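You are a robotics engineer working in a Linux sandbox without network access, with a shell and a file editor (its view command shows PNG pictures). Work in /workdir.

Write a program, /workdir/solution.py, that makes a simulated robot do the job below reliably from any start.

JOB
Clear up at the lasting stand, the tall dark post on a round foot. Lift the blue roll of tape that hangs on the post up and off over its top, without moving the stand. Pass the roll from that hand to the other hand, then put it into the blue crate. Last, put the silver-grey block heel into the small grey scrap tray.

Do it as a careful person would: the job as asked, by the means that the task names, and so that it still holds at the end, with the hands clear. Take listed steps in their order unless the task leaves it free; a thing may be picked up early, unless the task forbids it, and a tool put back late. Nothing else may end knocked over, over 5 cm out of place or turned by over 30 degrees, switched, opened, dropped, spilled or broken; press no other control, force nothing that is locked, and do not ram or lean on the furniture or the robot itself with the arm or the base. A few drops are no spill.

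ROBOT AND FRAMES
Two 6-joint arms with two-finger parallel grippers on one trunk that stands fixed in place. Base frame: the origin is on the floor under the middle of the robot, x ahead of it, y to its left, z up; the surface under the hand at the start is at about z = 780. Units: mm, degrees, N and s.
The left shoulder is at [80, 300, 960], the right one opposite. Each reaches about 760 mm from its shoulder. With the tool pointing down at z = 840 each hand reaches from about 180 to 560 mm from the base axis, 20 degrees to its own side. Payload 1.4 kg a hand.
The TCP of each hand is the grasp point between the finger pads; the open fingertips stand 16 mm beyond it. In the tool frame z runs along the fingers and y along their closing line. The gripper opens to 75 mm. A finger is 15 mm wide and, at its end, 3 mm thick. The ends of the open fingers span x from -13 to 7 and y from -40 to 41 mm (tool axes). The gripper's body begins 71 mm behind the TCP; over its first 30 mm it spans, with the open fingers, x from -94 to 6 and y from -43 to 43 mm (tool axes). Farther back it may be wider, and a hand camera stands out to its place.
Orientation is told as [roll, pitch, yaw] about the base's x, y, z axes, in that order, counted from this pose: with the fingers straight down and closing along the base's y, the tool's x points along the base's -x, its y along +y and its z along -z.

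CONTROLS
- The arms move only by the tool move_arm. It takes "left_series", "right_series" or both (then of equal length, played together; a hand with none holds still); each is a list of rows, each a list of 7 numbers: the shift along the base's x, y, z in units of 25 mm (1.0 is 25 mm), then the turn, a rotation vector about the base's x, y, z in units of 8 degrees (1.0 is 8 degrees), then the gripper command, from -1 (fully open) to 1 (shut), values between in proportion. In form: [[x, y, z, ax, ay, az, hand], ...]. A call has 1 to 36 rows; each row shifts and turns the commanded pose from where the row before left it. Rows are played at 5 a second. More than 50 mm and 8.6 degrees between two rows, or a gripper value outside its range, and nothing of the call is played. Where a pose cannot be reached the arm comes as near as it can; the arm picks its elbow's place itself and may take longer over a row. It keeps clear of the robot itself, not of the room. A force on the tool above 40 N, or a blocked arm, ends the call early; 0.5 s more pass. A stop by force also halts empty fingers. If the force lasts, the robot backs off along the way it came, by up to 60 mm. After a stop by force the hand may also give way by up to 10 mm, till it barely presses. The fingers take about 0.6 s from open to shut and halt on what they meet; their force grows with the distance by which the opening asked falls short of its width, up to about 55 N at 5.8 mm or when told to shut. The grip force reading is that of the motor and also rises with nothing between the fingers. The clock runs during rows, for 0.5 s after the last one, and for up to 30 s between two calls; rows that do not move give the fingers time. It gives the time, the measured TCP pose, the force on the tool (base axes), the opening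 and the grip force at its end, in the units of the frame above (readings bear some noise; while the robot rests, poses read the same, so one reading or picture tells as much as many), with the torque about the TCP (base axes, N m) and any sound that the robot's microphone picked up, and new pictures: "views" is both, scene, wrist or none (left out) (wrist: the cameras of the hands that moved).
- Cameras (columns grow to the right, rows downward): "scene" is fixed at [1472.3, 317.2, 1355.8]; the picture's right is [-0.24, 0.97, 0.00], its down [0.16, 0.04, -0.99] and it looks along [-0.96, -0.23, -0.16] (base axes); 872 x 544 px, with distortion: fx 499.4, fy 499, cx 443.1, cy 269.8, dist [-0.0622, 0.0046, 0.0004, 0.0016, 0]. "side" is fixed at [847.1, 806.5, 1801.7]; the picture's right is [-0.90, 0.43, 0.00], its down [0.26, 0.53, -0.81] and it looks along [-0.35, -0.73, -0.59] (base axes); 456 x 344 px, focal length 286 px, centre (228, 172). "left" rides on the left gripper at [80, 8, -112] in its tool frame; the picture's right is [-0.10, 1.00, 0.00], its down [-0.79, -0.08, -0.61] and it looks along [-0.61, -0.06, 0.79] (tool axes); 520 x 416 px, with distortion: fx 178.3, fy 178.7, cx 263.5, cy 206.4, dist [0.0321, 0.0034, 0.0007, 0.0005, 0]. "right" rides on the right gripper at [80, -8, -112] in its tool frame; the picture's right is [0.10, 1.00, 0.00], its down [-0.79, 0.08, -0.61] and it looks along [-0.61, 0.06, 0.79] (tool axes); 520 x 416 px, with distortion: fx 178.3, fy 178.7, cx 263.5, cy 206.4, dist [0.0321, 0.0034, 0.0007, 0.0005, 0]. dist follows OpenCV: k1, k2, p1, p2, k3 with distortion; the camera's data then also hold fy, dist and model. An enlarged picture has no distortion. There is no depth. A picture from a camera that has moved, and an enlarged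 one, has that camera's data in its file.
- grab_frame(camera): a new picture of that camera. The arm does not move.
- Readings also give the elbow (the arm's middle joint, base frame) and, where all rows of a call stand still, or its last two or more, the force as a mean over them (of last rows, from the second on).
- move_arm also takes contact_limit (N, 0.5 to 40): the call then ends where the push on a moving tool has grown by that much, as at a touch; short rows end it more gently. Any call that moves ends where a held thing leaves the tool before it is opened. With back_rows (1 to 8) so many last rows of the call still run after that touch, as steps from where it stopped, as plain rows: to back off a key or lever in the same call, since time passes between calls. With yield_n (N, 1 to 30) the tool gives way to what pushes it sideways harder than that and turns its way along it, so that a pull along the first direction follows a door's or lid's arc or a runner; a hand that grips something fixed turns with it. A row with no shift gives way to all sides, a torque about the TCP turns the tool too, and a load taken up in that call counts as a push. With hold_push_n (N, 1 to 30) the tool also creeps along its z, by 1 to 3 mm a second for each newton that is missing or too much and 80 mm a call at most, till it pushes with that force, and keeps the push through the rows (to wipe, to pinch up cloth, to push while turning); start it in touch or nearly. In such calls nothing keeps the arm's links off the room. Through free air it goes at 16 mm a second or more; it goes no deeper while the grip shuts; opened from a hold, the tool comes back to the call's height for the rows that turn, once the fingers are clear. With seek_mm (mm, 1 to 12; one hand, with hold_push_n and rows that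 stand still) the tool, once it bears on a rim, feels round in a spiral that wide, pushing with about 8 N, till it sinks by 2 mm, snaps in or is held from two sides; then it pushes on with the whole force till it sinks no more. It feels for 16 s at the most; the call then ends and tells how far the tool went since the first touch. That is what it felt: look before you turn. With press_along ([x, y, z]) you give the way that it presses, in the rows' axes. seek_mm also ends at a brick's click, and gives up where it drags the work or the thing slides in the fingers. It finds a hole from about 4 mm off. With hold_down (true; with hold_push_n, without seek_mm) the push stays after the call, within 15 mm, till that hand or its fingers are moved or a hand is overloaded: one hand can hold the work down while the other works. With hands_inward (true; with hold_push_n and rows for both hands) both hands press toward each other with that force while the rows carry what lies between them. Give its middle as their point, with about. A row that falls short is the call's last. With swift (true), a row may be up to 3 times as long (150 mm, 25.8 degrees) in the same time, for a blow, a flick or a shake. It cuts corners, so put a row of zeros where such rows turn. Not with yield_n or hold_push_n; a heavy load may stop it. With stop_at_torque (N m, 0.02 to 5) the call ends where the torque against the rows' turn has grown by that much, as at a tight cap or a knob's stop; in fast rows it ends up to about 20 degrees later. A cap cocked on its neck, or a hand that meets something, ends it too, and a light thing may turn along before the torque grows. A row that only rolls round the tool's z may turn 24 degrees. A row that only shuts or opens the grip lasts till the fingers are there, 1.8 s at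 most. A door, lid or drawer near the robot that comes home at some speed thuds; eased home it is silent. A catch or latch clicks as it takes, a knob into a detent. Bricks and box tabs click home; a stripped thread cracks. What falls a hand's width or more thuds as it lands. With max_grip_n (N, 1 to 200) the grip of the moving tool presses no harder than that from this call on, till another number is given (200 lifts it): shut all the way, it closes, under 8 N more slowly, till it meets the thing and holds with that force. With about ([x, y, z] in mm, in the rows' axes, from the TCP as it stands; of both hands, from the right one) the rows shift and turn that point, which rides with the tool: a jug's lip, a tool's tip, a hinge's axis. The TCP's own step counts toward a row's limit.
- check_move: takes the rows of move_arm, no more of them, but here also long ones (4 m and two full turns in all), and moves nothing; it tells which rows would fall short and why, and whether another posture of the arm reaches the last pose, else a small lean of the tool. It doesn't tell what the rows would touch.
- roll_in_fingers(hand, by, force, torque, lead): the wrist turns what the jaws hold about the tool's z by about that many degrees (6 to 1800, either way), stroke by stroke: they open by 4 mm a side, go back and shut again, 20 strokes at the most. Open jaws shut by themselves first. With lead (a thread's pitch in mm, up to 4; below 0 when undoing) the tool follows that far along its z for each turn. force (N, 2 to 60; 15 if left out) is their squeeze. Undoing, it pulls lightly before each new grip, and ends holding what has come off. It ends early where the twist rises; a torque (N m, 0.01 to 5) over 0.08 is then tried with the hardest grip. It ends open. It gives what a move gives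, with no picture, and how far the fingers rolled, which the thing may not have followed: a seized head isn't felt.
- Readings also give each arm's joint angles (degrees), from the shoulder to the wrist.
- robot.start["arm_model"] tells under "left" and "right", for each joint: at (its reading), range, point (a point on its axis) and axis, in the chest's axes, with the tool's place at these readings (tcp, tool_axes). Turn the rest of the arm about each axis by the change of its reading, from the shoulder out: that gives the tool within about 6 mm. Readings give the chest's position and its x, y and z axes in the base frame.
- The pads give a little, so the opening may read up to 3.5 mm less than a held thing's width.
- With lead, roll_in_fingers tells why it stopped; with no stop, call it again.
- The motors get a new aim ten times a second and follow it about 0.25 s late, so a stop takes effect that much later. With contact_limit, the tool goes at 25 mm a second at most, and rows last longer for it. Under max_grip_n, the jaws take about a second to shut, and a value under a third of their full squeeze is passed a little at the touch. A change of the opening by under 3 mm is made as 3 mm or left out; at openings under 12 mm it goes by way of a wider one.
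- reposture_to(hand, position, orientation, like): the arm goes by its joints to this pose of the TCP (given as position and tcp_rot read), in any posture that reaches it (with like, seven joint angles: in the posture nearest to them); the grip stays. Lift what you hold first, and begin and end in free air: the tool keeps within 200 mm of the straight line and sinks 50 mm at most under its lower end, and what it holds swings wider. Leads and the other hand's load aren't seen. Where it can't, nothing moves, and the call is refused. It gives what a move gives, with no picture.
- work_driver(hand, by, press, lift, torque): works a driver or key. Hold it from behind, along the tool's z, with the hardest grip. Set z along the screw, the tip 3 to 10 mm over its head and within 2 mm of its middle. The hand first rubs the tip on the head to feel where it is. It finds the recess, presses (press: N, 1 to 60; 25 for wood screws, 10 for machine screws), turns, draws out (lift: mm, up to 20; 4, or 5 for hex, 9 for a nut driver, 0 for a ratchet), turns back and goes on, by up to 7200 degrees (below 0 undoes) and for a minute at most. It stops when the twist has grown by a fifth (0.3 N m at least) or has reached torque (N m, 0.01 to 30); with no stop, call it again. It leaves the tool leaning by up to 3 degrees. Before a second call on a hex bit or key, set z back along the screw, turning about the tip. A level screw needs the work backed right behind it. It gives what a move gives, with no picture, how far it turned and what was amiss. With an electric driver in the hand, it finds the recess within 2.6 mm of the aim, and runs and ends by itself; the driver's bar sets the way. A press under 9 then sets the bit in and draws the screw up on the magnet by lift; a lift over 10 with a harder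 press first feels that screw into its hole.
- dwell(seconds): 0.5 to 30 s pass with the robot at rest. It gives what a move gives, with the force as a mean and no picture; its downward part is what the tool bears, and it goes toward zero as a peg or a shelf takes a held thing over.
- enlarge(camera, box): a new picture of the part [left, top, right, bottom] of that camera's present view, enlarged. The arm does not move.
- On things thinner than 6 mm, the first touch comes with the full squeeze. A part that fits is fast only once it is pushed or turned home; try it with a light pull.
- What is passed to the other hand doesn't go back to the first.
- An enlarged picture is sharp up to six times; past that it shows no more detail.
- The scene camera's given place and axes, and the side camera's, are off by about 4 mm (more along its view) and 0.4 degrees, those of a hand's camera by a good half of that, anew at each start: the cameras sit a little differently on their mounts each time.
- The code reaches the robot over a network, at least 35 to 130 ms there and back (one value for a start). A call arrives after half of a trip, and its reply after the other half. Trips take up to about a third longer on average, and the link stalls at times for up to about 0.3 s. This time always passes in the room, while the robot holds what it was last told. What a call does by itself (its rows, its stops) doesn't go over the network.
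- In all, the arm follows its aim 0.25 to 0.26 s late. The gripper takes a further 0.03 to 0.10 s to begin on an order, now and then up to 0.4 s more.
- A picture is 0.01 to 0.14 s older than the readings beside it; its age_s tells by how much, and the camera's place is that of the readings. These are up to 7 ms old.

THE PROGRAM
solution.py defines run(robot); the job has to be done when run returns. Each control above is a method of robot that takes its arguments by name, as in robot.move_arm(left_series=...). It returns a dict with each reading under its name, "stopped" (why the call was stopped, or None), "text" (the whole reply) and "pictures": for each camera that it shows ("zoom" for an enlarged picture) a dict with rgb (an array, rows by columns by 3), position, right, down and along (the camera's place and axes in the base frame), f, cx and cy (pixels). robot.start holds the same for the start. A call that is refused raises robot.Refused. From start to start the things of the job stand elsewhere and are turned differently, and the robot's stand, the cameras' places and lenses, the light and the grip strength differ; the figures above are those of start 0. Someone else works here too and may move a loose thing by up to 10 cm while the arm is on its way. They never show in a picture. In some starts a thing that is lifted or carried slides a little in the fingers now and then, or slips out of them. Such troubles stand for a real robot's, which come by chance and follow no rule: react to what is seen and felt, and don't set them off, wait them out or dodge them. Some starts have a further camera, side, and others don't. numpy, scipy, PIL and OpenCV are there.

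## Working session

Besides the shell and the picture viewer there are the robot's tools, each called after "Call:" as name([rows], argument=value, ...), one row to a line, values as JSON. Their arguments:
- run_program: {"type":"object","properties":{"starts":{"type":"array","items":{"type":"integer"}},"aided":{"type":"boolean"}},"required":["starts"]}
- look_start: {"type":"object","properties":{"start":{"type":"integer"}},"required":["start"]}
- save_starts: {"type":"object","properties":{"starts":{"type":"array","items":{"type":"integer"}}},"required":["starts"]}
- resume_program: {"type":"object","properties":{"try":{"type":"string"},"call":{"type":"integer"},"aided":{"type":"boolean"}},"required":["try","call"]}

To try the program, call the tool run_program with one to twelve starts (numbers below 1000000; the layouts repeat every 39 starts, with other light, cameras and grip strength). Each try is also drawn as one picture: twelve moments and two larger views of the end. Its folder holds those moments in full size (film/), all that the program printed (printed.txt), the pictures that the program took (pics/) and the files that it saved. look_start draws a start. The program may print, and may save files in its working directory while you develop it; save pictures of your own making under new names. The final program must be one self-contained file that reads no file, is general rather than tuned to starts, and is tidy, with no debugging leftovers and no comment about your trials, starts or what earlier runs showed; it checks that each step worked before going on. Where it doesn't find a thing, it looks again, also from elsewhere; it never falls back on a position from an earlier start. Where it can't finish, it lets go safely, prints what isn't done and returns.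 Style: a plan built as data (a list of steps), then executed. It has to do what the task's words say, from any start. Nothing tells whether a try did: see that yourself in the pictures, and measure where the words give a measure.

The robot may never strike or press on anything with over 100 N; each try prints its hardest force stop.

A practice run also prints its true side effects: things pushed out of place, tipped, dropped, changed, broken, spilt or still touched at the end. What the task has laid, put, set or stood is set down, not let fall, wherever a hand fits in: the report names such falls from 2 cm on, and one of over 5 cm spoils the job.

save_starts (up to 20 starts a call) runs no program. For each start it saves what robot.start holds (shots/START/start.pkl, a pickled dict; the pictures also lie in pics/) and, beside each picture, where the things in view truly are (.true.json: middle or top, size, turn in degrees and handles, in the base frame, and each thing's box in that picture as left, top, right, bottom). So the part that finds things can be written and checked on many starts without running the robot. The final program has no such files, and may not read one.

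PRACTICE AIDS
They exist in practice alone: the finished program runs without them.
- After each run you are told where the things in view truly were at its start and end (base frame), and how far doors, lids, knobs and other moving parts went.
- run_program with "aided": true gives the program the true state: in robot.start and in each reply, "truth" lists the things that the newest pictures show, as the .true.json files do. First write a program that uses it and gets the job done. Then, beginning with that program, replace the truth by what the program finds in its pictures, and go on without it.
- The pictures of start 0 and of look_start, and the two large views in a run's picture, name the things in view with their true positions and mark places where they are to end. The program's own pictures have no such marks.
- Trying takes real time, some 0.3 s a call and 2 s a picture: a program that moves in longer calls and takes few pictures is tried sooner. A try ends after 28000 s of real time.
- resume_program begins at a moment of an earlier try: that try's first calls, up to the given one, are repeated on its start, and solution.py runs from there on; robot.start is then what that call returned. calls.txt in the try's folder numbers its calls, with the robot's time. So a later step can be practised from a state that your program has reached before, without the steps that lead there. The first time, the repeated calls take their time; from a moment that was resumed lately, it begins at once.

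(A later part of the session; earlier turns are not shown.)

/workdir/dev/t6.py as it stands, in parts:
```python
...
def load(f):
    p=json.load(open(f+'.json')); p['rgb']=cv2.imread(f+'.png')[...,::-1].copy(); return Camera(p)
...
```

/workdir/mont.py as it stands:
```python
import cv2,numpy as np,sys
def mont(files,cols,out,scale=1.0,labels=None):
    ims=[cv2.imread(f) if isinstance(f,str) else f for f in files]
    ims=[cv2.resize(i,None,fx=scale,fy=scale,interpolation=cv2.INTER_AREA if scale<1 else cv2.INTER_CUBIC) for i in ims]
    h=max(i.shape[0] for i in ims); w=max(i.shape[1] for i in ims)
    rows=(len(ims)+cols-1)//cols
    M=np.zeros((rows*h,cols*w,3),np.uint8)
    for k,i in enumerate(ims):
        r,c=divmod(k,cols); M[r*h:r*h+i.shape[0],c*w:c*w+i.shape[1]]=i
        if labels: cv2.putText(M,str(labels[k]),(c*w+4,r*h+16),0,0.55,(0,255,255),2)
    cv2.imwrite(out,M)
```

View /workdir/v/a.png

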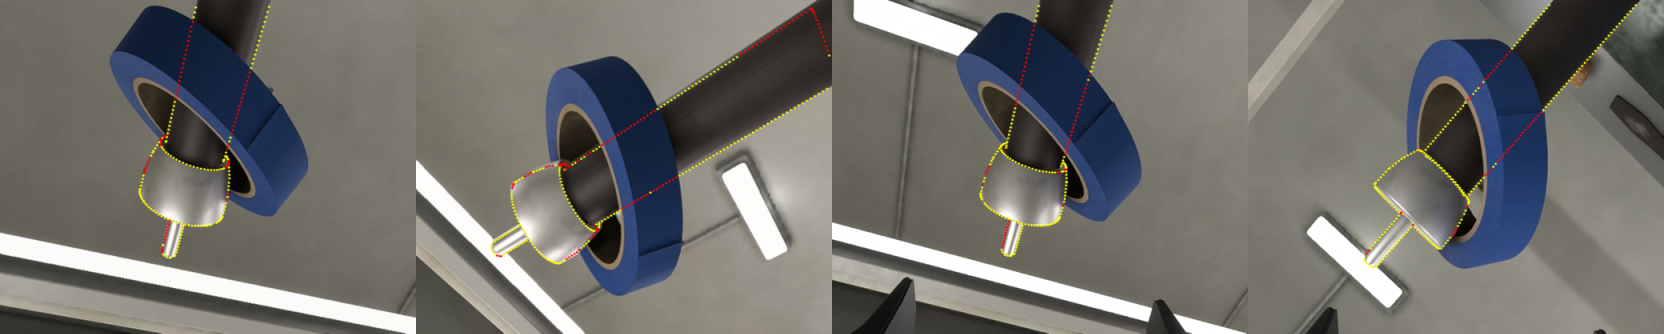

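```bash
cd /workdir/dev; ls -la; cat p1_geom.py p2_kin.py
```

```text
total 160
drwxr-xr-x 2 agent agent  4096 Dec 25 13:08 .
drwxr-xr-x 8 agent agent  4096 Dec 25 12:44 ..
-rw-r--r-- 1 agent agent  1941 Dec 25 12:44 arm0.py
-rw-r--r-- 1 agent agent  3024 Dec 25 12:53 arm1.py
-rw-r--r-- 1 agent agent  2644 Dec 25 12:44 base.py
-rw-r--r-- 1 agent agent  1301 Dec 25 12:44 e1.py
-rw-r--r-- 1 agent agent  1143 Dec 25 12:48 e2.py
-rw-r--r-- 1 agent agent  1569 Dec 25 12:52 e3.py
-rw-r--r-- 1 agent agent   841 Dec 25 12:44 k1.py
-rw-r--r-- 1 agent agent   613 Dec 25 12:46 k2.py
-rw-r--r-- 1 agent agent  4619 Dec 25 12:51 p1_geom.py
-rw-r--r-- 1 agent agent  5409 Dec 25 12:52 p2_kin.py
-rw-r--r-- 1 agent agent  3987 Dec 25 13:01 p3_ring.py
-rw-r--r-- 1 agent agent 14294 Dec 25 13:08 p3_vis.py
-rw-r--r-- 1 agent agent  2887 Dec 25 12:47 ringfit.py
-rw-r--r-- 1 agent agent 34317 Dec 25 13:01 ringobs.pkl
-rw-r--r-- 1 agent agent   782 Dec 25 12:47 t1.py
-rw-r--r-- 1 agent agent  1535 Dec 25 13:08 t10.py
-rw-r--r-- 1 agent agent  1009 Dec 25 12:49 t2.py
-rw-r--r-- 1 agent agent   555 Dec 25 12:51 t3.py
-rw-r--r-- 1 agent agent  1025 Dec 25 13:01 t4.py
-rw-r--r-- 1 agent agent  1046 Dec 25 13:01 t5.py
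-rw-r--r-- 1 agent agent  1876 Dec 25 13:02 t6.py
-rw-r--r-- 1 agent agent  1282 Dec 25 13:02 t7.py
-rw-r--r-- 1 agent agent   691 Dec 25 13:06 t8.py
-rw-r--r-- 1 agent agent  1508 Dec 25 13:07 t9.py
-rw-r--r-- 1 agent agent  1038 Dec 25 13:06 util.py
"""Clear up at the lasting stand: roll off the post, hand to hand, into the crate; heel into the tray.

Lengths are in mm and angles in degrees, in the robot's base frame unless said otherwise.
"""
from collections import namedtuple

import cv2
import numpy as np
from scipy.ndimage import map_coordinates
from scipy.spatial import cKDTree
from scipy.spatial.transform import Rotation

# ---------------------------------------------------------------- geometry

X, Y, Z = np.eye(3)
TOOL_DOWN = np.diag([-1.0, 1.0, -1.0])


def norm(v):
    return np.linalg.norm(v, axis=-1)


def unit(v):
    v = np.asarray(v, float)
    return v / (norm(v)[..., None] + 1e-12)


def rot(vector):
    """Rotation matrices of rotation vectors."""
    return Rotation.from_rotvec(np.asarray(vector, float), degrees=True).as_matrix()


def rotvec(matrix):
    return Rotation.from_matrix(matrix).as_rotvec(degrees=True)


def heading(angle):
    """Level unit vectors at these angles from the x axis."""
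    a = np.radians(angle)
    return np.stack([np.cos(a), np.sin(a), np.zeros_like(a)], -1)


def bearing(v):
    return np.degrees(np.arctan2(v[..., 1], v[..., 0]))


def axes(z, y):
    """The rotation with this z axis whose y axis lies nearest to y."""
    z, y = np.broadcast_arrays(unit(z), np.asarray(y, float))
    x = unit(np.cross(y, z))
    return np.stack([x, np.cross(z, x), z], -1)


def pose(position=(0, 0, 0), rotation=np.eye(3)):
    """4 x 4 poses; both arguments may be stacks."""
    position = np.asarray(position, float)
    T = np.zeros(np.broadcast_shapes(position.shape[:-1], rotation.shape[:-2]) + (4, 4))
    T[..., :3, :3], T[..., :3, 3], T[..., 3, 3] = rotation, position, 1
    return T


def inv(T):
    return np.linalg.inv(T)


def place(T):
    return T[..., :3, 3]


def apply(T, points):
    return np.asarray(points, float) @ np.swapaxes(T[..., :3, :3], -1, -2) + T[..., None, :3, 3]


def gap(A, B):
    """The shift and the turn that lead from pose A to pose B."""
    turn = rotvec(B[..., :3, :3] @ np.swapaxes(A[..., :3, :3], -1, -2))
    return np.concatenate([place(B) - place(A), turn], -1)


def moved(T, step):
    """Pose T after a shift and a turn about its own origin."""
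    step = np.asarray(step, float)
    return pose(place(T) + step[..., :3], rot(step[..., 3:]) @ T[..., :3, :3])


def shifted(T, shift):
    return pose(shift) @ T


def glide(A, B, mm=15.0, degrees=4.0):
    """Poses along the straight way from A to B, without A."""
    step = gap(A, B)
    n = int(max(norm(step[:3]) / mm, norm(step[3:]) / degrees)) + 1
    return moved(A, np.outer(np.arange(1, n + 1) / n, step))


def grid(*values):
    """Every combination of the values, as flat arrays."""
    return [g.ravel().astype(float) for g in np.meshgrid(*values, indexing="ij")]


class Camera:
    """A picture with its camera; pixel (0, 0) is the middle of the first pixel."""

    def __init__(self, picture):
        self.rgb = picture["rgb"]
        self.height, self.width = self.rgb.shape[:2]
        turn = np.column_stack([picture["right"], picture["down"], picture["along"]])
        self.T = pose(picture["position"], Rotation.from_matrix(turn).as_matrix())
        self.f = float(picture["f"])
        self.K = np.array([[self.f, 0, picture["cx"] - 0.5],
                           [0, picture.get("fy", self.f), picture["cy"] - 0.5], [0, 0, 1]])
        self.dist = np.array(picture.get("dist", np.zeros(5)), float)

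    @property
    def eye(self):
        return place(self.T)

    def project(self, points):
        p = (np.asarray(points, float) - self.eye) @ self.T[:3, :3]
        x, y = np.moveaxis(p[..., :2] / np.maximum(p[..., 2:], 1e-3), -1, 0)
        k1, k2, p1, p2, k3 = self.dist
        r = np.minimum(x * x + y * y, 5.0)
        scale = 1 + r * (k1 + r * (k2 + r * k3))
        u = x * scale + 2 * p1 * x * y + p2 * (r + 2 * x * x)
        v = y * scale + 2 * p2 * x * y + p1 * (r + 2 * y * y)
        return np.stack([u, v], -1) * np.diag(self.K)[:2] + self.K[:2, 2]

    def rays(self, pixels):
        flat = cv2.undistortPoints(np.asarray(pixels, float).reshape(-1, 1, 2), self.K, self.dist)[:, 0]
        return unit(np.column_stack([flat, np.ones(len(flat))]) @ self.T[:3, :3].T)

    def on_level(self, pixels, z):
        """Where the rays of these pixels meet the level z; far away if they don't."""
        rays = self.rays(pixels)
        return self.eye + rays * ((z - self.eye[2]) / np.minimum(rays[:, 2], -1e-3))[:, None]

    def shows(self, pixels, border=3):
        return ((pixels >= border) & (pixels < [self.width - border, self.height - border])).all(-1)


# ---------------------------------------------------------------- the arms' shape

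JOINTS = [0, 1, 3, 4, 5, 6]  # the places in a reading that belong to real joints
OPEN = 75.0


def hand_balls(opening):
    """Balls (x, y, z, radius in the tool frame) that cover a gripper and its camera."""
    finger = [(-2, 1, 10, 7), (-5, 3, -2, 10), (-10, 6, -18, 15), (-14, 13, -42, 21),
              (-45, 14, -50, 23), (-78, 16, -60, 20), (-14, 16, -64, 21)]
    balls = [(x, s * (opening / 2 + y), z, r) for x, y, z, r in finger for s in (1, -1)]
    balls += [(x, y, -76, 22) for x in (-15, -72) for y in (-25, 25)]
    balls += [(-44, 0, -105, 33), (-44, 0, -135, 33), (-44, 0, -168, 36),
              (10, 0, -122, 14), (45, 0, -122, 14), (85, 0, -120, 26)]
    return np.array(balls, float)


class Chain:
    """The kinematics of one arm; joint vectors may be stacks."""

    def __init__(self, start, side):
        model = start["arm_model"][side]
        chest = pose(start["chest position"], np.array(start["chest axes"]).T)
        self.zero = np.array(model["at"])[JOINTS]
        self.low, self.high = np.array(model["range"])[JOINTS].T
        self.points = apply(chest, np.array(model["point"])[JOINTS])
        self.axes = unit(np.array(model["axis"])[JOINTS] @ chest[:3, :3].T)
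        self.tool = chest @ pose(model["tcp"], Rotation.from_matrix(np.array(model["tool_axes"]).T).as_matrix())
        self.base = self.points[0]

    def links(self, q):
        """How each link has moved from where it was at the model's readings."""
        T, out = np.eye(4), []
        for i, (point, axis) in enumerate(zip(self.points, self.axes)):
            R = rot((q[..., i, None] - self.zero[i]) * axis)
            T = T @ pose(point - R @ point, R)
            out.append(T)
        return np.stack(out, -3)

    def forward(self, q):
        return self.links(q)[..., -1, :, :] @ self.tool

    def state(self, q):
        """The tool's pose, and a point and the direction of each joint's axis."""
        L = self.links(q)
        points = np.einsum("...kij,kj->...ki", L[..., :3, :3], self.points) + place(L)
        return L[..., -1, :, :] @ self.tool, points, np.einsum("...kij,kj->...ki", L[..., :3, :3], self.axes)

    def inverse(self, T, seed=None, rounds=30):
        """Joints for these poses, and how many degrees they keep from their limits (below 0: out of reach)."""
        if seed is None:
            seed = np.zeros(T.shape[:-2] + (6,)) + [0, 10, 90, 20, 90, 0]
            seed[..., 0] = bearing(place(T) - 150 * T[..., :3, 2] - self.base) * self.axes[0, 2]
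        q = np.broadcast_to(seed, T.shape[:-2] + (6,)).astype(float)
        weight = np.array([1, 1, 1, 3, 3, 3])
        for _ in range(rounds):
            tool, points, directions = self.state(q)
            error = gap(tool, T) * weight
            if np.abs(error).max() < 0.02:
                break
            swing = np.radians(np.cross(directions, place(tool)[..., None, :] - points))
            Jt = np.concatenate([swing, directions], -1) * weight
            step = np.linalg.solve(Jt @ np.swapaxes(Jt, -1, -2) + 0.02 * np.eye(6), Jt @ error[..., None])[..., 0]
            step *= np.minimum(1, 25 / (np.abs(step).max(-1, keepdims=True) + 1e-9))
            q = np.clip(q + step, self.low, self.high)
        return q, np.where(norm(error) < 0.5, self.slack(q), -1.0)

    def slack(self, q):
        """Degrees to the nearest joint limit, or to a nearly stretched elbow or folded wrist."""
        low, high = self.low + [0, 0, 12, 0, 10, 0], self.high - [0, 0, 12, 0, 10, 0]
        return np.minimum(q - low, high - q).min(-1)

    def balls(self, q, on_tool):
        """Centres and radii of balls that cover the arm and the given balls on its tool."""
        tool, points, directions = self.state(q)
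        shoulder, elbow, wrist, motor = (points[..., k, :] for k in (1, 2, 3, 4))
        centres = [shoulder + (elbow - shoulder) * s for s in (0.5, 0.75, 1.0)]
        centres += [elbow + (wrist - elbow) * s for s in (0.2, 0.4, 0.6, 0.8, 1.0)]
        centres += [motor + 0.6 * (motor - apply(tool, [[-44, 0, -166]])[..., 0, :])]
        radii = [40, 42, 55, 55, 45, 42, 40, 44, 48]
        return (np.concatenate([np.stack(centres, -2), apply(tool, on_tool[:, :3])], -2),
                np.concatenate([radii, on_tool[:, 3]]))


# Obstacles are functions that give the distance of points from them.

def box(T, half):
    back = inv(T)

    def distance(points):
        d = np.abs(points @ back[:3, :3].T + place(back)) - half
        return norm(np.maximum(d, 0)) + np.minimum(d.max(-1), 0)
    return distance


def column(foot, radius, height):
    def distance(points):
        p = points - foot
        d = np.stack([norm(p[..., :2]) - radius, np.abs(p[..., 2] - height / 2) - height / 2], -1)
        return norm(np.maximum(d, 0)) + np.minimum(d.max(-1), 0)
    return distance


def walls(T, length, width, height, thickness):
    """The four walls of an open box whose pose is the middle of its rim."""
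    t = thickness / 2
    sides = [((s * (length / 2 - t), 0), (t, width / 2)) for s in (1, -1)]
    sides += [((0, s * (width / 2 - t)), (length / 2, t)) for s in (1, -1)]
    return [box(T @ pose([*middle, -height / 2]), [*half, height / 2]) for middle, half in sides]


def cluster(centres, radii):
    return lambda points: (norm(points[..., None, :] - centres) - radii).min(-1)
```

```bash
cd /workdir/dev; cat p3_vis.py; cat util.py
```

```text
# ---------------------------------------------------------------- the things' shapes

class Shape:
    """A surface through copies of a convex outline, listed counter-clockwise and from its underside up.

    Each level is (x scale, y scale, x shift, z). `creases` are the levels that show as lines,
    `rim` is the level where its well-lit top begins, and `blue` tells which edges to match it to.
    """

    def __init__(self, outline, levels, spacing, creases=(), rim=None, blue=False):
        levels = np.array(levels, float)
        flat = np.asarray(outline) * levels[:, None, :2] + levels[:, None, 2:3] * [1, 0]
        self.grid = V = np.concatenate([flat, np.broadcast_to(levels[:, None, 3:], flat.shape[:2] + (1,))], -1)
        W = np.roll(V, -1, 1)
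        self.corners = np.stack([V[:-1], W[:-1], W[1:], V[1:]], 2)
        self.middles = self.corners.mean(2)
        self.normals = unit(np.cross(W[1:] - V[:-1], V[1:] - W[:-1]))
        self.creases = np.isin(np.arange(len(V)), creases)[:, None]
        self.dimming = np.zeros((len(V), 1))  # 1 where a crease leads off the top, -1 where onto it
        if rim is not None:
            self.dimming[rim:rim + 2, 0] = -1, 1
        self.spacing, self.rim, self.blue = spacing, rim, blue
        self.radius = norm(V).max()

    def dots(self, starts, ends):
        """Evenly spaced points on line pieces, with the index of each one's piece."""
        run = np.concatenate([[0], np.cumsum(norm(ends - starts))])
        at = np.arange(self.spacing / 2, run[-1], self.spacing)
        k = np.searchsorted(run, at) - 1
        return starts[k] + unit(ends - starts)[k] * (at - run[k])[:, None], k

    def lines(self, eye):
        """Points on the lines seen from the eye, the ways along and across them, and their dimming."""
        V, W = self.grid, np.roll(self.grid, -1, 1)
        front = ((eye - self.middles) * self.normals).sum(-1) > 0
        below, above = np.pad(front, ((1, 0), (0, 0))), np.pad(front, ((0, 1), (0, 0)))
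        level = (below != above) | (self.creases & below)
        upright = front != np.roll(front, 1, 1)
        padded = np.pad(self.middles, ((1, 1), (0, 0), (0, 0)))
        faces = np.concatenate([np.where(below[..., None], padded[:-1], padded[1:])[level],
                                np.where(front[..., None], self.middles, np.roll(self.middles, 1, 1))[upright]])
        starts, ends = np.concatenate([V[level], V[:-1][upright]]), np.concatenate([W[level], V[1:][upright]])
        dimming = np.concatenate([(self.dimming * (below & above))[level], np.zeros(upright.sum())])
        points, k = self.dots(starts, ends)
        along = unit(ends - starts)[k]
        off = unit(np.cross(along, points - eye))
        off *= np.sign(((points - faces[k]) * off).sum(1))[:, None]
        seen = self.depth(eye, points, front) > norm(points - eye) - 6
        if self.blue:  # blue before blue makes no border
            seen &= np.isinf(self.depth(eye, points + 0.5 * off, front))
        return points[seen], along[seen], off[seen], dimming[k][seen]

    def depth(self, eye, points, front):
        """How far from the eye the rays through these points first meet one of the front faces."""
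        corners, normals = self.corners[front] - eye, self.normals[front]
        rays = unit(points - eye)
        sides = np.cross(np.roll(corners, -1, 1), corners)
        within = (rays @ sides.reshape(-1, 3).T).reshape(len(rays), len(corners), 4).min(-1) >= 0
        reach = (corners[:, 0] * normals).sum(-1) / np.minimum(rays @ normals.T, -1e-9)
        return np.where(within, reach, np.inf).min(1, initial=np.inf)


def circle(sides=60):
    return heading(np.arange(sides) * 360 / sides)[:, :2]


def rounded_box(length, width, corner):
    return np.concatenate([(np.array([length, width]) / 2 - corner) * np.sign(heading(a + 45.0)[:2])
                           + corner * heading(a + np.linspace(0, 90, 5))[:, :2] for a in range(0, 360, 90)])


def turned(profile):
    return [(r, r, 0, z) for r, z in profile]


ROLL_RADIUS, ROLL_HOLE, ROLL_WIDTH = 56.0, 38.0, 25.0
CAP_HEIGHT, PIN_HEIGHT = 30.0, 34.0
CRATE_SIZE, TRAY_SIZE, HEEL_SIZE = (400.0, 300.0, 170.0), (140.0, 100.0, 40.0), (56.0, 60.0, 50.0)
HEEL_SIDE = np.array([(28, 24), (25.5, 27.5), (17, 29.3), (7, 30), (-2, 29.3), (-10, 27.4), (-16.5, 24.3),
                      (-22, 19.8), (-25.5, 14.3), (-27.6, 7.5), (-28.3, 0)])

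# The origins: the roll's middle, the top of the post's cap, the middle of the others' tops.
ROLL = Shape(circle(), turned([(41, -12.5), (56, -12.5), (56, 12.5), (41, 12.5)]), 2.0, blue=True)
POST = Shape(circle(), turned([(16.5, -170), (16.5, -30), (19.5, -30), (22.5, -22), (24.5, -12), (25, -1),
                               (24, 0), (4.5, 0), (4.5, 32), (3, 34), (0, 34)]), 2.0, creases=[2])
CRATE = Shape(rounded_box(400, 300, 6), [(0.99, 0.99, 0, -170), (0.99, 0.99, 0, -158), (0.965, 0.955, 0, -158),
                                         (0.98, 0.975, 0, -14), (1, 1, 0, -14), (1, 1, 0, 0), (0, 0, 0, 0)],
              6.0, rim=5, blue=True)
TRAY = Shape(rounded_box(140, 100, 12), [(0.93, 0.9, 0, -39), (1, 1, 0, 0), (0.968, 0.956, 0, 0), (0, 0, 0, 0)],
             3.0, creases=[1, 2], rim=1)
HEEL = Shape(np.concatenate([HEEL_SIDE, HEEL_SIDE[-2::-1] * [1, -1]]),
             [(0, 0, 3.7, -50), (0.6, 0.6, 3.7, -50), (0.61, 0.61, 3.7, -45), (0.7, 0.7, 3.2, -21), (1, 1, 0, 0),
              (0, 0, 0, 0)], 2.0, creases=[1, 2, 4], rim=4)


# ---------------------------------------------------------------- finding shapes in pictures

Fit = namedtuple("Fit", "T score info")


def sample(image, pixels):
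    u, v = np.moveaxis(pixels.astype(np.float32), -1, 0)
    return cv2.remap(image, u.copy(), v.copy(), cv2.INTER_LINEAR, borderMode=cv2.BORDER_REPLICATE)


def blue_mask(rgb):
    red, green, blue = np.moveaxis(cv2.GaussianBlur(rgb.astype(np.float32), (0, 0), 1.0), -1, 0)
    mask = (blue - red > 0.25 * (blue + red + 12)) & (blue - green > 0.1 * (blue + green + 12))
    return cv2.morphologyEx(mask.astype(np.uint8), cv2.MORPH_OPEN, np.ones((2, 2), np.uint8))


def blue_edges(rgb):
    """Points on the border of what is blue, to a fraction of a pixel, and their outward normals."""
    mask = blue_mask(rgb)
    contours = [c[:, 0] for c in cv2.findContours(mask, cv2.RETR_LIST, cv2.CHAIN_APPROX_NONE)[0] if len(c) > 20]
    points = np.concatenate(contours + [[[0, 0]]])
    soft = cv2.GaussianBlur(mask.astype(np.float32), (0, 0), 2)
    normals = -unit(np.stack([cv2.Sobel(soft, -1, *d)[points[:, 1], points[:, 0]] for d in ((1, 0), (0, 1))], -1))
    colours = sample(rgb.astype(np.float32), points[:, None] + np.arange(-3, 4.1, 0.25)[:, None] * normals[:, None])
    inner, outer = colours[:, :4].mean(1, keepdims=True), colours[:, -4:].mean(1, keepdims=True)
    share = ((colours - outer) * (inner - outer)).sum(-1) / (((inner - outer) ** 2).sum(-1) + 1)
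    points = points + (np.clip(share, 0, 1).sum(1) / 4 - 3.125)[:, None] * normals
    return np.column_stack([points, normals, np.zeros(len(points))])


def all_edges(rgb):
    """Points where the colour changes, to a fraction of a pixel, each once for either way of its normal."""
    soft = np.sqrt(cv2.GaussianBlur(rgb.astype(np.float32), (0, 0), 1.1) + 4)
    gx, gy = (cv2.Sobel(soft, -1, *d) / 8 for d in ((1, 0), (0, 1)))
    xx, yy, xy = (gx * gx).mean(-1), (gy * gy).mean(-1), (gx * gy).mean(-1)
    strength = np.sqrt(xx + yy)
    v, u = np.nonzero(strength > max(0.05, 2.5 * np.median(strength)))
    normals = heading(np.degrees(np.arctan2(2 * xy[v, u], xx[v, u] - yy[v, u])) / 2)[:, :2]
    points = np.column_stack([u, v]).astype(float)
    before, at, after = (map_coordinates(strength, (points + s * normals)[:, ::-1].T, order=1, mode="nearest")
                         for s in (-1, 0, 1))
    peak = (at > before) & (at >= after)
    points = (points + normals * (0.5 * (after - before) / (2 * at - before - after + 1e-9))[:, None])[peak]
    dimming = -np.sign(gx[v, u].sum(1) * normals[:, 0] + gy[v, u].sum(1) * normals[:, 1])
    edges = np.column_stack([points, normals[peak], dimming[peak]])
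    return np.concatenate([edges, edges * [1, 1, -1, -1, -1]])


class View(Camera):
    """A picture in which shapes can be searched and fitted."""

    def __init__(self, picture):
        super().__init__(picture)
        self.known_edges = {}

    def edges(self, shape):
        """Rows of pixel (2), normal (2) and dimming along the normal, with a store for their search trees."""
        if shape.blue not in self.known_edges:
            edges = (blue_edges if shape.blue else all_edges)(self.rgb)
            never_empty = np.concatenate([edges[self.shows(edges[:, :2])], [[-1e3, -1e3, 1, 0, 0]]])
            self.known_edges[shape.blue] = never_empty, {}
        return self.known_edges[shape.blue]

    def match(self, shape, T, reach):
        """The shape's lines at this pose, and how far each of their points is from a like edge, in pixels."""
        local, along, off, dimming = shape.lines(apply(inv(T), [self.eye])[0])
        points = apply(T, local)
        pixels = self.project(points)
        normals = unit(self.project(apply(T, local + 0.2 * along)) - pixels)[:, ::-1] * [1, -1]
        flip = ((self.project(apply(T, local + 0.2 * off)) - pixels) * normals).sum(1) < 0
        normals[flip] *= -1
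        edges, trees = self.edges(shape)
        lever = 6 if reach < 3 else 20 if reach < 10 else 60
        if lever not in trees:
            trees[lever] = cKDTree(edges * [1, 1, lever, lever, lever / 2])
        nearest = edges[trees[lever].query(np.column_stack([pixels, lever * normals, lever / 2 * dimming]))[1]]
        offset = nearest[:, :2] - pixels
        across = (offset * normals).sum(1)
        unlike = ((nearest[:, 2:4] * normals).sum(1) < (0.9 if reach < 3 else 0.7)) | (nearest[:, 4] * dimming < 0)
        distance = np.where(unlike, 1e3, np.maximum(np.abs(across), norm(offset) - 1.5))
        seen = self.shows(pixels)
        return points[seen], normals[seen], across[seen], distance[seen], len(points)

    def fit(self, shape, T, spread, reach):
        """Pull a pose onto the edges. It is trusted within `spread` (mm and degrees, per axis), and its lines
        may be `reach` mm off. The score is the share of its lines that end up on edges."""
        start, prior = T, 1 / np.asarray(spread, float) ** 2
        pixels = reach * self.f / norm(place(T) - self.eye)
        info = np.zeros((6, 6))
        for scale in np.concatenate([np.geomspace(max(pixels, 1.5), 1.5, 10), [1, 1, 1]]):
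            points, normals, across, distance, _ = self.match(shape, T, scale)
            swings = np.radians(np.cross(np.eye(3)[:, None], points - place(T)))
            nudges = np.concatenate([np.broadcast_to(np.eye(3)[:, None], swings.shape), swings])
            J = ((self.project(points + 0.05 * nudges) - self.project(points)) * normals).sum(-1).T / 0.05
            weight = 1 / (1 + (distance / scale) ** 2) ** 2 * 60 / (len(points) + 1) / scale
            info = J.T @ (J * weight[:, None])
            T = moved(T, np.linalg.solve(info + np.diag(prior), J.T @ (weight * across) - prior * gap(start, T)))
        *_, distance, count = self.match(shape, T, 1)
        return Fit(T, np.exp(-(distance / 1.6) ** 2).sum() / max(len(distance), 0.75 * count, 1), info)

    def level_guesses(self, shape, middle, radius, count):
        """Likely poses of a level shape whose rim lies within `radius` of `middle`, at its height."""
        cell, bins = shape.spacing, 16
        rim = shape.grid[shape.rim]
        dots, piece = shape.dots(rim, np.roll(rim, -1, 0))
        dots, slopes = dots[::2], bearing(np.roll(rim, -1, 0) - rim)[piece][::2]
        half, pad = int(radius / cell), int(norm(rim).max() / cell) + 2
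        points, normals, _ = np.split(self.edges(shape)[0], [2, 4], 1)
        flat = self.on_level(points, middle[2])
        slope = bearing(self.on_level(points + normals[:, ::-1] * [-1, 1], middle[2]) - flat)
        cells = np.rint((flat - middle)[:, :2] / cell).astype(int) + half + pad
        size = 2 * (half + pad) + 1
        inside = ((cells >= 0) & (cells < size)).all(1)
        maps = np.ones((bins, size, size), np.uint8)
        for nudge in (-0.5, 0.5):
            maps[np.rint(slope[inside] * bins / 180 + nudge).astype(int) % bins, cells[inside, 0], cells[inside, 1]] = 0
        maps = np.exp(-np.minimum([cv2.distanceTransform(m, cv2.DIST_L2, 3) for m in maps], 9) ** 2 / 4)
        maps -= 0.7 * maps.mean(0)
        yaws = np.arange(0, 360 if shape is HEEL else 180, np.degrees(2 * cell / norm(rim).max()))
        scores = np.zeros((len(yaws), 2 * half + 1, 2 * half + 1), np.float32)
        for score, yaw in zip(scores, yaws):
            shifts = np.rint(dots @ rot(yaw * Z).T / cell).astype(int) + pad
            for (i, j, _), b in zip(shifts, np.rint((slopes + yaw) * bins / 180).astype(int) % bins):
                score += maps[b, i:i + 2 * half + 1, j:j + 2 * half + 1]
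        guesses = []
        for _ in range(count):
            y, i, j = np.unravel_index(scores.argmax(), scores.shape)
            guesses.append(pose(middle + cell * np.array([i - half, j - half, 0]), rot(yaws[y] * Z)))
            alike = np.abs((yaws - yaws[y] + 90) % 180 - 90) < 25
            scores[alike, max(i - 6, 0):i + 7, max(j - 6, 0):j + 7] = -np.inf
        return guesses

    def blue_patches(self):
        contours = cv2.findContours(blue_mask(self.rgb), cv2.RETR_EXTERNAL, cv2.CHAIN_APPROX_SIMPLE)[0]
        return [c for c in contours if cv2.contourArea(c) > 40]

    def roll_guesses(self, blob):
        """Poses of the roll that could make this patch of blue pixels."""
        rays = self.rays(cv2.convexHull(blob)[:, 0])
        a, b = np.unravel_index((rays @ rays.T).argmin(), (len(rays),) * 2)
        toward, long = unit(rays[a] + rays[b]), unit(rays[a] - rays[b])
        short = np.cross(toward, long)
        distance = 2 * (ROLL_RADIUS + 1) / norm(rays[a] - rays[b])
        middle = self.eye + distance * unit(toward + short * ((rays @ short).max() + (rays @ short).min()) / 2)
        tilts, leans = grid([-70, -45, -25, -8, 8, 25, 45, 70], [-10, 10])
        return pose(middle, axes(rot(leans[:, None] * toward) @ rot(tilts[:, None] * long) @ short, long))


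for f in ('p1_geom','p2_kin','p3_vis'): exec(open('/workdir/dev/'+f+'.py').read())
import pickle,glob,sys,json,time
sys.path.append('/workdir')
from mont import mont
np.set_printoptions(precision=1,suppress=True,linewidth=170)
N0=unit([-.451,-.481,.752])
def draw(v,shape,T,img=None,col=(0,255,255),r=12):
    img=v.rgb[...,::-1].copy() if img is None else img
    P,_,_,d,_=v.match(shape,T,1)
    for u,k in zip(v.project(P),d): cv2.circle(img,(int(u[0]*16),int(u[1]*16)),r,col if k<1.6 else (0,0,255),-1,cv2.LINE_AA,4)
    return img
def truths(things):
    T={t['name']:t for t in things}; o={}
    for k,n,dz in (('crate','last crate',85),('tray','scrap tray',20),('heel','block heel',25),('post','lasting stand',265)):
        if n in T: o[k]=pose(np.array(T[n]['centre'])+[0,0,dz],rot(T[n]['yaw']*Z))
    if 'masking tape' in T: o['ring']=pose(T['masking tape']['centre'],axes(N0,X))
    return o
def shot_truth(s): return truths([t for f in glob.glob(f'/workdir/shots/{s}/pics/*.true.json') for t in json.load(open(f))['things']])
```

```bash
cd /workdir/dev; cat arm1.py e3.py; ls ../runs
```

```text
import pickle
LOG=[]; LOGF=open('log.txt','w'); np.set_printoptions(precision=1,suppress=True,linewidth=170)
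def log(*a): print(*a,file=LOGF,flush=True)
def save(): pickle.dump(LOG,open('log.pkl','wb'))
RNG=np.random.default_rng(0)
class Arm:
    def __init__(s,robot,side):
        s.robot=robot; s.side=side; s.K=Chain(robot.start,side); s.read(robot.start); s.aim=s.T.copy(); s.g=-1.; s.balls=hand_balls(75)
    def read(s,r):
        h=s.side; s.T=pose(r[h+'_position'],Rotation.from_euler('xyz',r[h+'_tcp_rot'],degrees=True).as_matrix()@TOOL_DOWN)
        s.q=s.K.inverse(s.T,np.array(r[h+'_joint angles'])[JOINTS])[0]; s.r=r; s.F=np.array(r[h+'_ft_force']); s.w=r[h+'_gripper_width']
    def play(s,poses,still=2,**kw):
        rows=[]
        for T in poses:
            d=gap(s.aim,T); rows.append([*(d[:3]/25),*(d[3:]/8),s.g]); s.aim=T
        rows+=[[0]*6+[s.g]]*still
        for i in range(0,len(rows),36):
            r=s.robot.move_arm(**{s.side+'_series':[[float(x) for x in a] for a in rows[i:i+36]]},**kw); s.read(r)
            if r['stopped'] or norm(gap(s.aim,s.T)[:3])>20: log('STOP',r['stopped'],[ (k,r[k]) for k in r if 'hand' in k]); s.aim=s.T; break
        log(s.side[0],'t%.1f'%r['time_s'],place(s.aim),'e',gap(s.aim,s.T),'F',s.F,s.w)
    def clear(s,q):
        c,r=s.K.balls(q,s.balls); oc,orr=s.other.K.balls(s.other.q,s.other.balls)
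        d=np.min([(o(c)-r).min(-1) for o in WORLD+[cluster(oc,orr)]],0)
        return np.minimum(d,(SHELF(c[...,9:,:])-r[9:]).min(-1))
    def go(s,q1,m=35):
        q0=s.K.inverse(s.aim,s.q)[0]
        def seg(a,b):
            n=int(np.abs(b-a).max()/3)+1; return a+(b-a)*np.arange(1,n+1)[:,None]/n
        m=min(m,s.clear(q0)-3,s.clear(q1)-3)
        best=None
        for k in range(300):
            via=[] if k==0 else [np.clip((q0+q1)/2+RNG.normal(0,10+k/8,6),s.K.low+5,s.K.high-5)]
            pts=[q0]+via+[q1]; Q=np.concatenate([seg(a,b) for a,b in zip(pts,pts[1:])])
            if s.clear(Q).min()>=m: best=Q; break
        if best is None: log('no path'); return False
        s.play(s.K.forward(best)); return True
    def look(s,P,dist,elev,N=600,pick=0):
        d=RNG.uniform(*dist,N); el=np.radians(RNG.uniform(*elev,N)); az=bearing(P-s.K.base)+RNG.uniform(-60,60,N)
        z=heading(az)*np.cos(el)[:,None]-Z*np.sin(el)[:,None]; R=axes(z,heading(az+90))@rot(RNG.uniform(-100,100,N)[:,None]*Z)
        T=pose(P-np.einsum('nij,nj->ni',R,np.c_[0*d+10,0*d,d]),R); q,m=s.K.inverse(T); ok=(m>4)&(s.clear(q)>40)
        return q[ok]
    def shot(s,P,half,tag,**kw):
        r=s.robot.grab_frame(camera=s.side); pic=r['pictures'][s.side]
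        LOG.append(dict(tag=tag,cam=s.side,full=pic,zoom=half and zoom(s.robot,s.side,pic,P,half),q=s.q,T=s.T,**kw))
def zoom(robot,name,pic,P,half):
    c=Camera(pic); u,v=c.project(P); h=c.f*half/norm(P-c.eye); H,W=c.rgb.shape[:2]; w=h*W/H
    return robot.enlarge(camera=name,box=[int(max(0,u-w)),int(max(0,v-h)),int(min(W,u+w)),int(min(H,v+h))])['pictures']['zoom']
SHELF=box(pose([0,0,880]),[140,420,45])
def run(robot):
    global WORLD
    T={t['name']:t for t in robot.start['truth']}; G=lambda n:np.array(T[n]['centre'])
    C=G('masking tape'); S=C-[2,4,455]; K=S+[79,595,170]; Hl=S+[-18,109,61]; Tr=G('scrap tray')+[0,0,20]
    WORLD=[lambda p:p[...,2]-830,column(S,22,540),cluster(C[None],np.array([60])),*walls(pose(K),400,300,170,20),column(np.array([0,0,900]),45,700)]
    L=Arm(robot,'left'); A=Arm(robot,'right'); L.other=A; A.other=L
    LOG.append(dict(tag='start',start={k:v for k,v in robot.start.items()}))
    sc=robot.start['pictures']['scene']
    for tag,P,h in (('ring',C,90),('heel',Hl,90),('tray',Tr,110)): LOG.append(dict(tag=tag,cam='scene',full=sc,zoom=zoom(robot,'scene',sc,P,h)))
    for a in (L,A):
        az=bearing(place(a.T)-a.K.base)
        a.play(glide(a.aim,pose(np.r_[place(a.aim)[:2],1040],rot(-28*heading(az+90))@a.aim[:3,:3])))
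        a.home=np.array([0,-25,120,50,90,0.]); a.go(a.home)
    for a,jobs in ((L,[('crate',K,0,(200,330),(30,80),3),('ring',C,100,(200,450),(-20,40),7)]),
                   (A,[('ring',C,100,(140,300),(-35,45),7),('crate',K,0,(330,450),(15,60),2),('heel',Hl,70,(150,250),(45,90),2),('heel',Hl,60,(70,100),(50,90),2),('tray',Tr,110,(100,220),(40,90),2)])):
        for tag,P,h,dist,el,n in jobs:
            qs=a.look(P,dist,el); k=0
            for q in qs[:3*n]:
                if a.go(q): a.shot(P,h,tag); k+=1
                if k==n: break
        a.go(a.home)
    r=robot.grab_frame(camera='scene'); LOG.append(dict(tag='end',cam='scene',full=r['pictures']['scene'],truth=r['truth']))
    save()
003_start0
003_start10
003_start24
003_start34
004_start1
005_start0
006_start0
006_start25
006_start35
007_start0
008_start25
008_start35
```

View /workdir/start0/pics/000_scene.png

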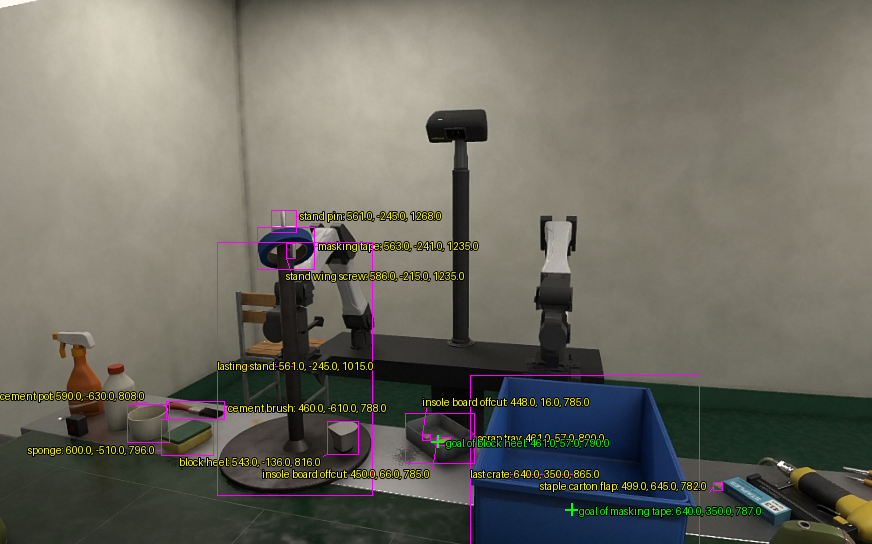

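```bash
cd /workdir/dev; cat t8.py t9.py t10.py; ls ../runs/007_start0 ../runs/007_start0/film; python3 -c "
import pickle
s=pickle.load(open('/workdir/shots/0/start.pkl','rb'))
print(s.keys()); print(s['arm_model']['right'])"
```

```text
from util import *
ims=[]
for s in range(40):
    st=pickle.load(open(f'../shots/{s}/start.pkl','rb')); G=shot_truth(s); v=View(st['pictures']['scene']); t=time.time()
    gs=v.level_guesses(CRATE,np.array([600,0,950.]),600,8); t1=time.time()
    F=sorted([v.fit(CRATE,g,[30,30,8,.7,.7,8],15) for g in gs],key=lambda f:-f.score); d=gap(G['crate'],F[0].T); d[5]=(d[5]+90)%180-90
    wrong=[f.score for f in F if norm(place(f.T)-place(F[0].T))>30]
    print(s,d,'%.2f %.2f'%(F[0].score,max(wrong+[0])),end=' | ' if s%2==0 else '\n')
    ims.append((F[0].score,draw(v,CRATE,F[0].T,r=20)))
print(t1-t,time.time()-t1)
ims.sort(key=lambda a:a[0]); mont([i[1] for i in ims[:6]],3,'../v/a.png',.65)
from util import *
o=[]
for s in range(40):
    st=pickle.load(open(f'../shots/{s}/start.pkl','rb')); G=shot_truth(s); v=View(st['pictures']['scene']); t=time.time()
    F=[]
    for b in v.blue_patches():
        gs=v.roll_guesses(b); c=place(gs[0])
        if 200<c[0]<900 and abs(c[1])<800 and 760<c[2]<1500: F+=[v.fit(ROLL,g,[40,40,40,30,30,30],15) for g in gs]
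    F.sort(key=lambda f:-f.score); d=place(F[0].T)-place(G['ring'])
    o.append('%d:%d %.0f %.0f %.2f'%(s,len(F)//16,norm(d),np.degrees(np.arccos(abs(F[0].T[:3,2]@N0))),F[0].score))
print(' | '.join(o),time.time()-t)
ims=[]
for f in sorted(glob.glob('../runs/00[78]*/log.pkl')):
    L=pickle.load(open(f,'rb')); G=truths(L[0]['start']['truth']+L[-1]['truth']); print(f)
    for l in L:
        if l['tag'] in('heel','tray'):
            sh=HEEL if l['tag']=='heel' else TRAY; T=G[l['tag']]; o=''
            for k in ('full','zoom'):
                v=View(l[k]); t=time.time(); gs=v.level_guesses(sh,place(T)+[30,-40,0],250 if k=='full' else 130,6)
                F=sorted([v.fit(sh,g,[20,20,8,1.5,1.5,15],6) for g in gs],key=lambda f:-f.score); d=gap(T,F[0].T)
                wrong=[f.score for f in F if norm(place(f.T)-place(F[0].T))>20]
                o+=f' {k} {d} %.2f %.2f'%(F[0].score,max(wrong+[0]))
            print(l['tag'],l['cam'][:2],o); ims.append((F[0].score,draw(v,sh,F[0].T)))
ims.sort(key=lambda a:a[0]); mont([cv2.resize(i[1],(520,int(520*i[1].shape[0]/i[1].shape[1]))) for i in ims[:6]+ims[-2:]],4,'../v/a.png',.8)
from util import *
V=[];R=[]
for f in sorted(glob.glob('../runs/00[78]*/log.pkl')):
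    L=pickle.load(open(f,'rb')); G=truths(L[0]['start']['truth']+L[-1]['truth'])
    V+=[(View(l['zoom']),G['tray']) for l in L if l['tag']=='tray']
    R+=[(View(l['zoom']),G) for l in L if l['tag']=='ring' and l['cam']!='left']
def mk(bx,by,c,t): return Shape(rounded_box(140, 100, c), [(1-bx/70,1-by/50, 0, -39), (1, 1, 0, 0), (1-t/70, 1-t/50, 0, 0), (0, 0, 0, 0)],3.0, creases=[1, 2], rim=1)
Ts=[]
for v,T in V:
    gs=[g for dz in (-8,0,8) for g in v.level_guesses(TRAY,place(T)+[30,-40,dz],130,3)]
    F=sorted([v.fit(TRAY,g,[20,20,8,2.5,2.5,15],6) for g in gs],key=lambda f:-f.score); print(gap(T,F[0].T),np.array([f.score*100 for f in F])); Ts.append(F[0].T)
for par in ((5,5,12,2.2),(4,4,12,2.2),(3,3,12,2.2),(2,2,12,2.2),(3,3,10,2.2),(3,3,14,2.2),(3,3,12,1.8),(3,3,12,2.6)):
    sh=mk(*par); print(par,np.array([100*v.fit(sh,T,[20,20,8,2.5,2.5,15],3).score for (v,_),T in zip(V,Ts)]))
ims=[]
for v,G in R:
    b=max(v.blue_patches(),key=cv2.contourArea); F=max([v.fit(ROLL,g,[40,40,40,30,30,30],15) for g in v.roll_guesses(b)],key=lambda f:f.score)
    P=max([v.fit(POST,pose(place(F.T)+[0,0,dz]),[12,12,20,2,2,1],12) for dz in (30,45,60)],key=lambda f:f.score)
    print('%.2f %.2f'%(F.score,P.score),place(P.T)-place(F.T),np.degrees(P.T[:2,2]),end=' | ')
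    ims.append((P.score,draw(v,POST,P.T)))
ims.sort(key=lambda a:a[0]); mont([cv2.resize(i[1],(520,int(520*i[1].shape[0]/i[1].shape[1]))) for i in ims[:3]+ims[-1:]],4,'../v/a.png',.8)
../runs/007_start0:
calls.txt
film
film.png
log.pkl
log.txt
pics
printed.txt
solution.py

../runs/007_start0/film:
00_0s.png
01_12s.png
02_31s.png
03_48s.png
04_69s.png
05_84s.png
06_102s.png
07_113s.png
08_134s.png
09_152s.png
10_173s.png
11_179s.png
dict_keys(['stopped', 'text', 'time_s', 'left_position', 'left_tcp_rot', 'left_ft_force', 'left_torque', 'left_gripper_width', 'left_finger_force', 'left_joint angles', 'left_elbow', 'right_position', 'right_tcp_rot', 'right_ft_force', 'right_torque', 'right_gripper_width', 'right_finger_force', 'right_joint angles', 'right_elbow', 'chest position', 'chest axes', 'pictures', 'arm_model'])
{'at': [0.12, 26.77, 0.0, 93.3, 59.72, 89.99, -0.27], 'range': [[-148.0, 173.0], [-88.0, 118.0], [0.0, 0.0], [2.0, 175.0], [-88.0, 88.0], [2.0, 178.0], [-118.0, 118.0]], 'point': [[60.0, -300.0, -40.9], [80.0, -299.9, 0.0], [80.0, -299.9, 0.0], [198.9, -299.7, 235.7], [441.0, -299.2, 164.9], [480.8, -299.1, 91.0], [441.4, -299.2, 55.6]], 'axis': [[0.0, 0.0, 1.0], [-0.0021, 1.0, 0.0], [0.0, 0.0, 0.0], [-0.0021, 1.0, 0.0], [-0.0021, 1.0, 0.0], [-1.0, -0.0021, -0.0036], [0.0036, 0.0001, -1.0]], 'slides': [False, False, False, False, False, False, False], 'tcp': [397.9, -299.5, -75.6], 'tool_axes': [[-1.0, -0.0068, -0.0036], [-0.0068, 1.0, 0.0001], [0.0036, 0.0001, -1.0]]}
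```

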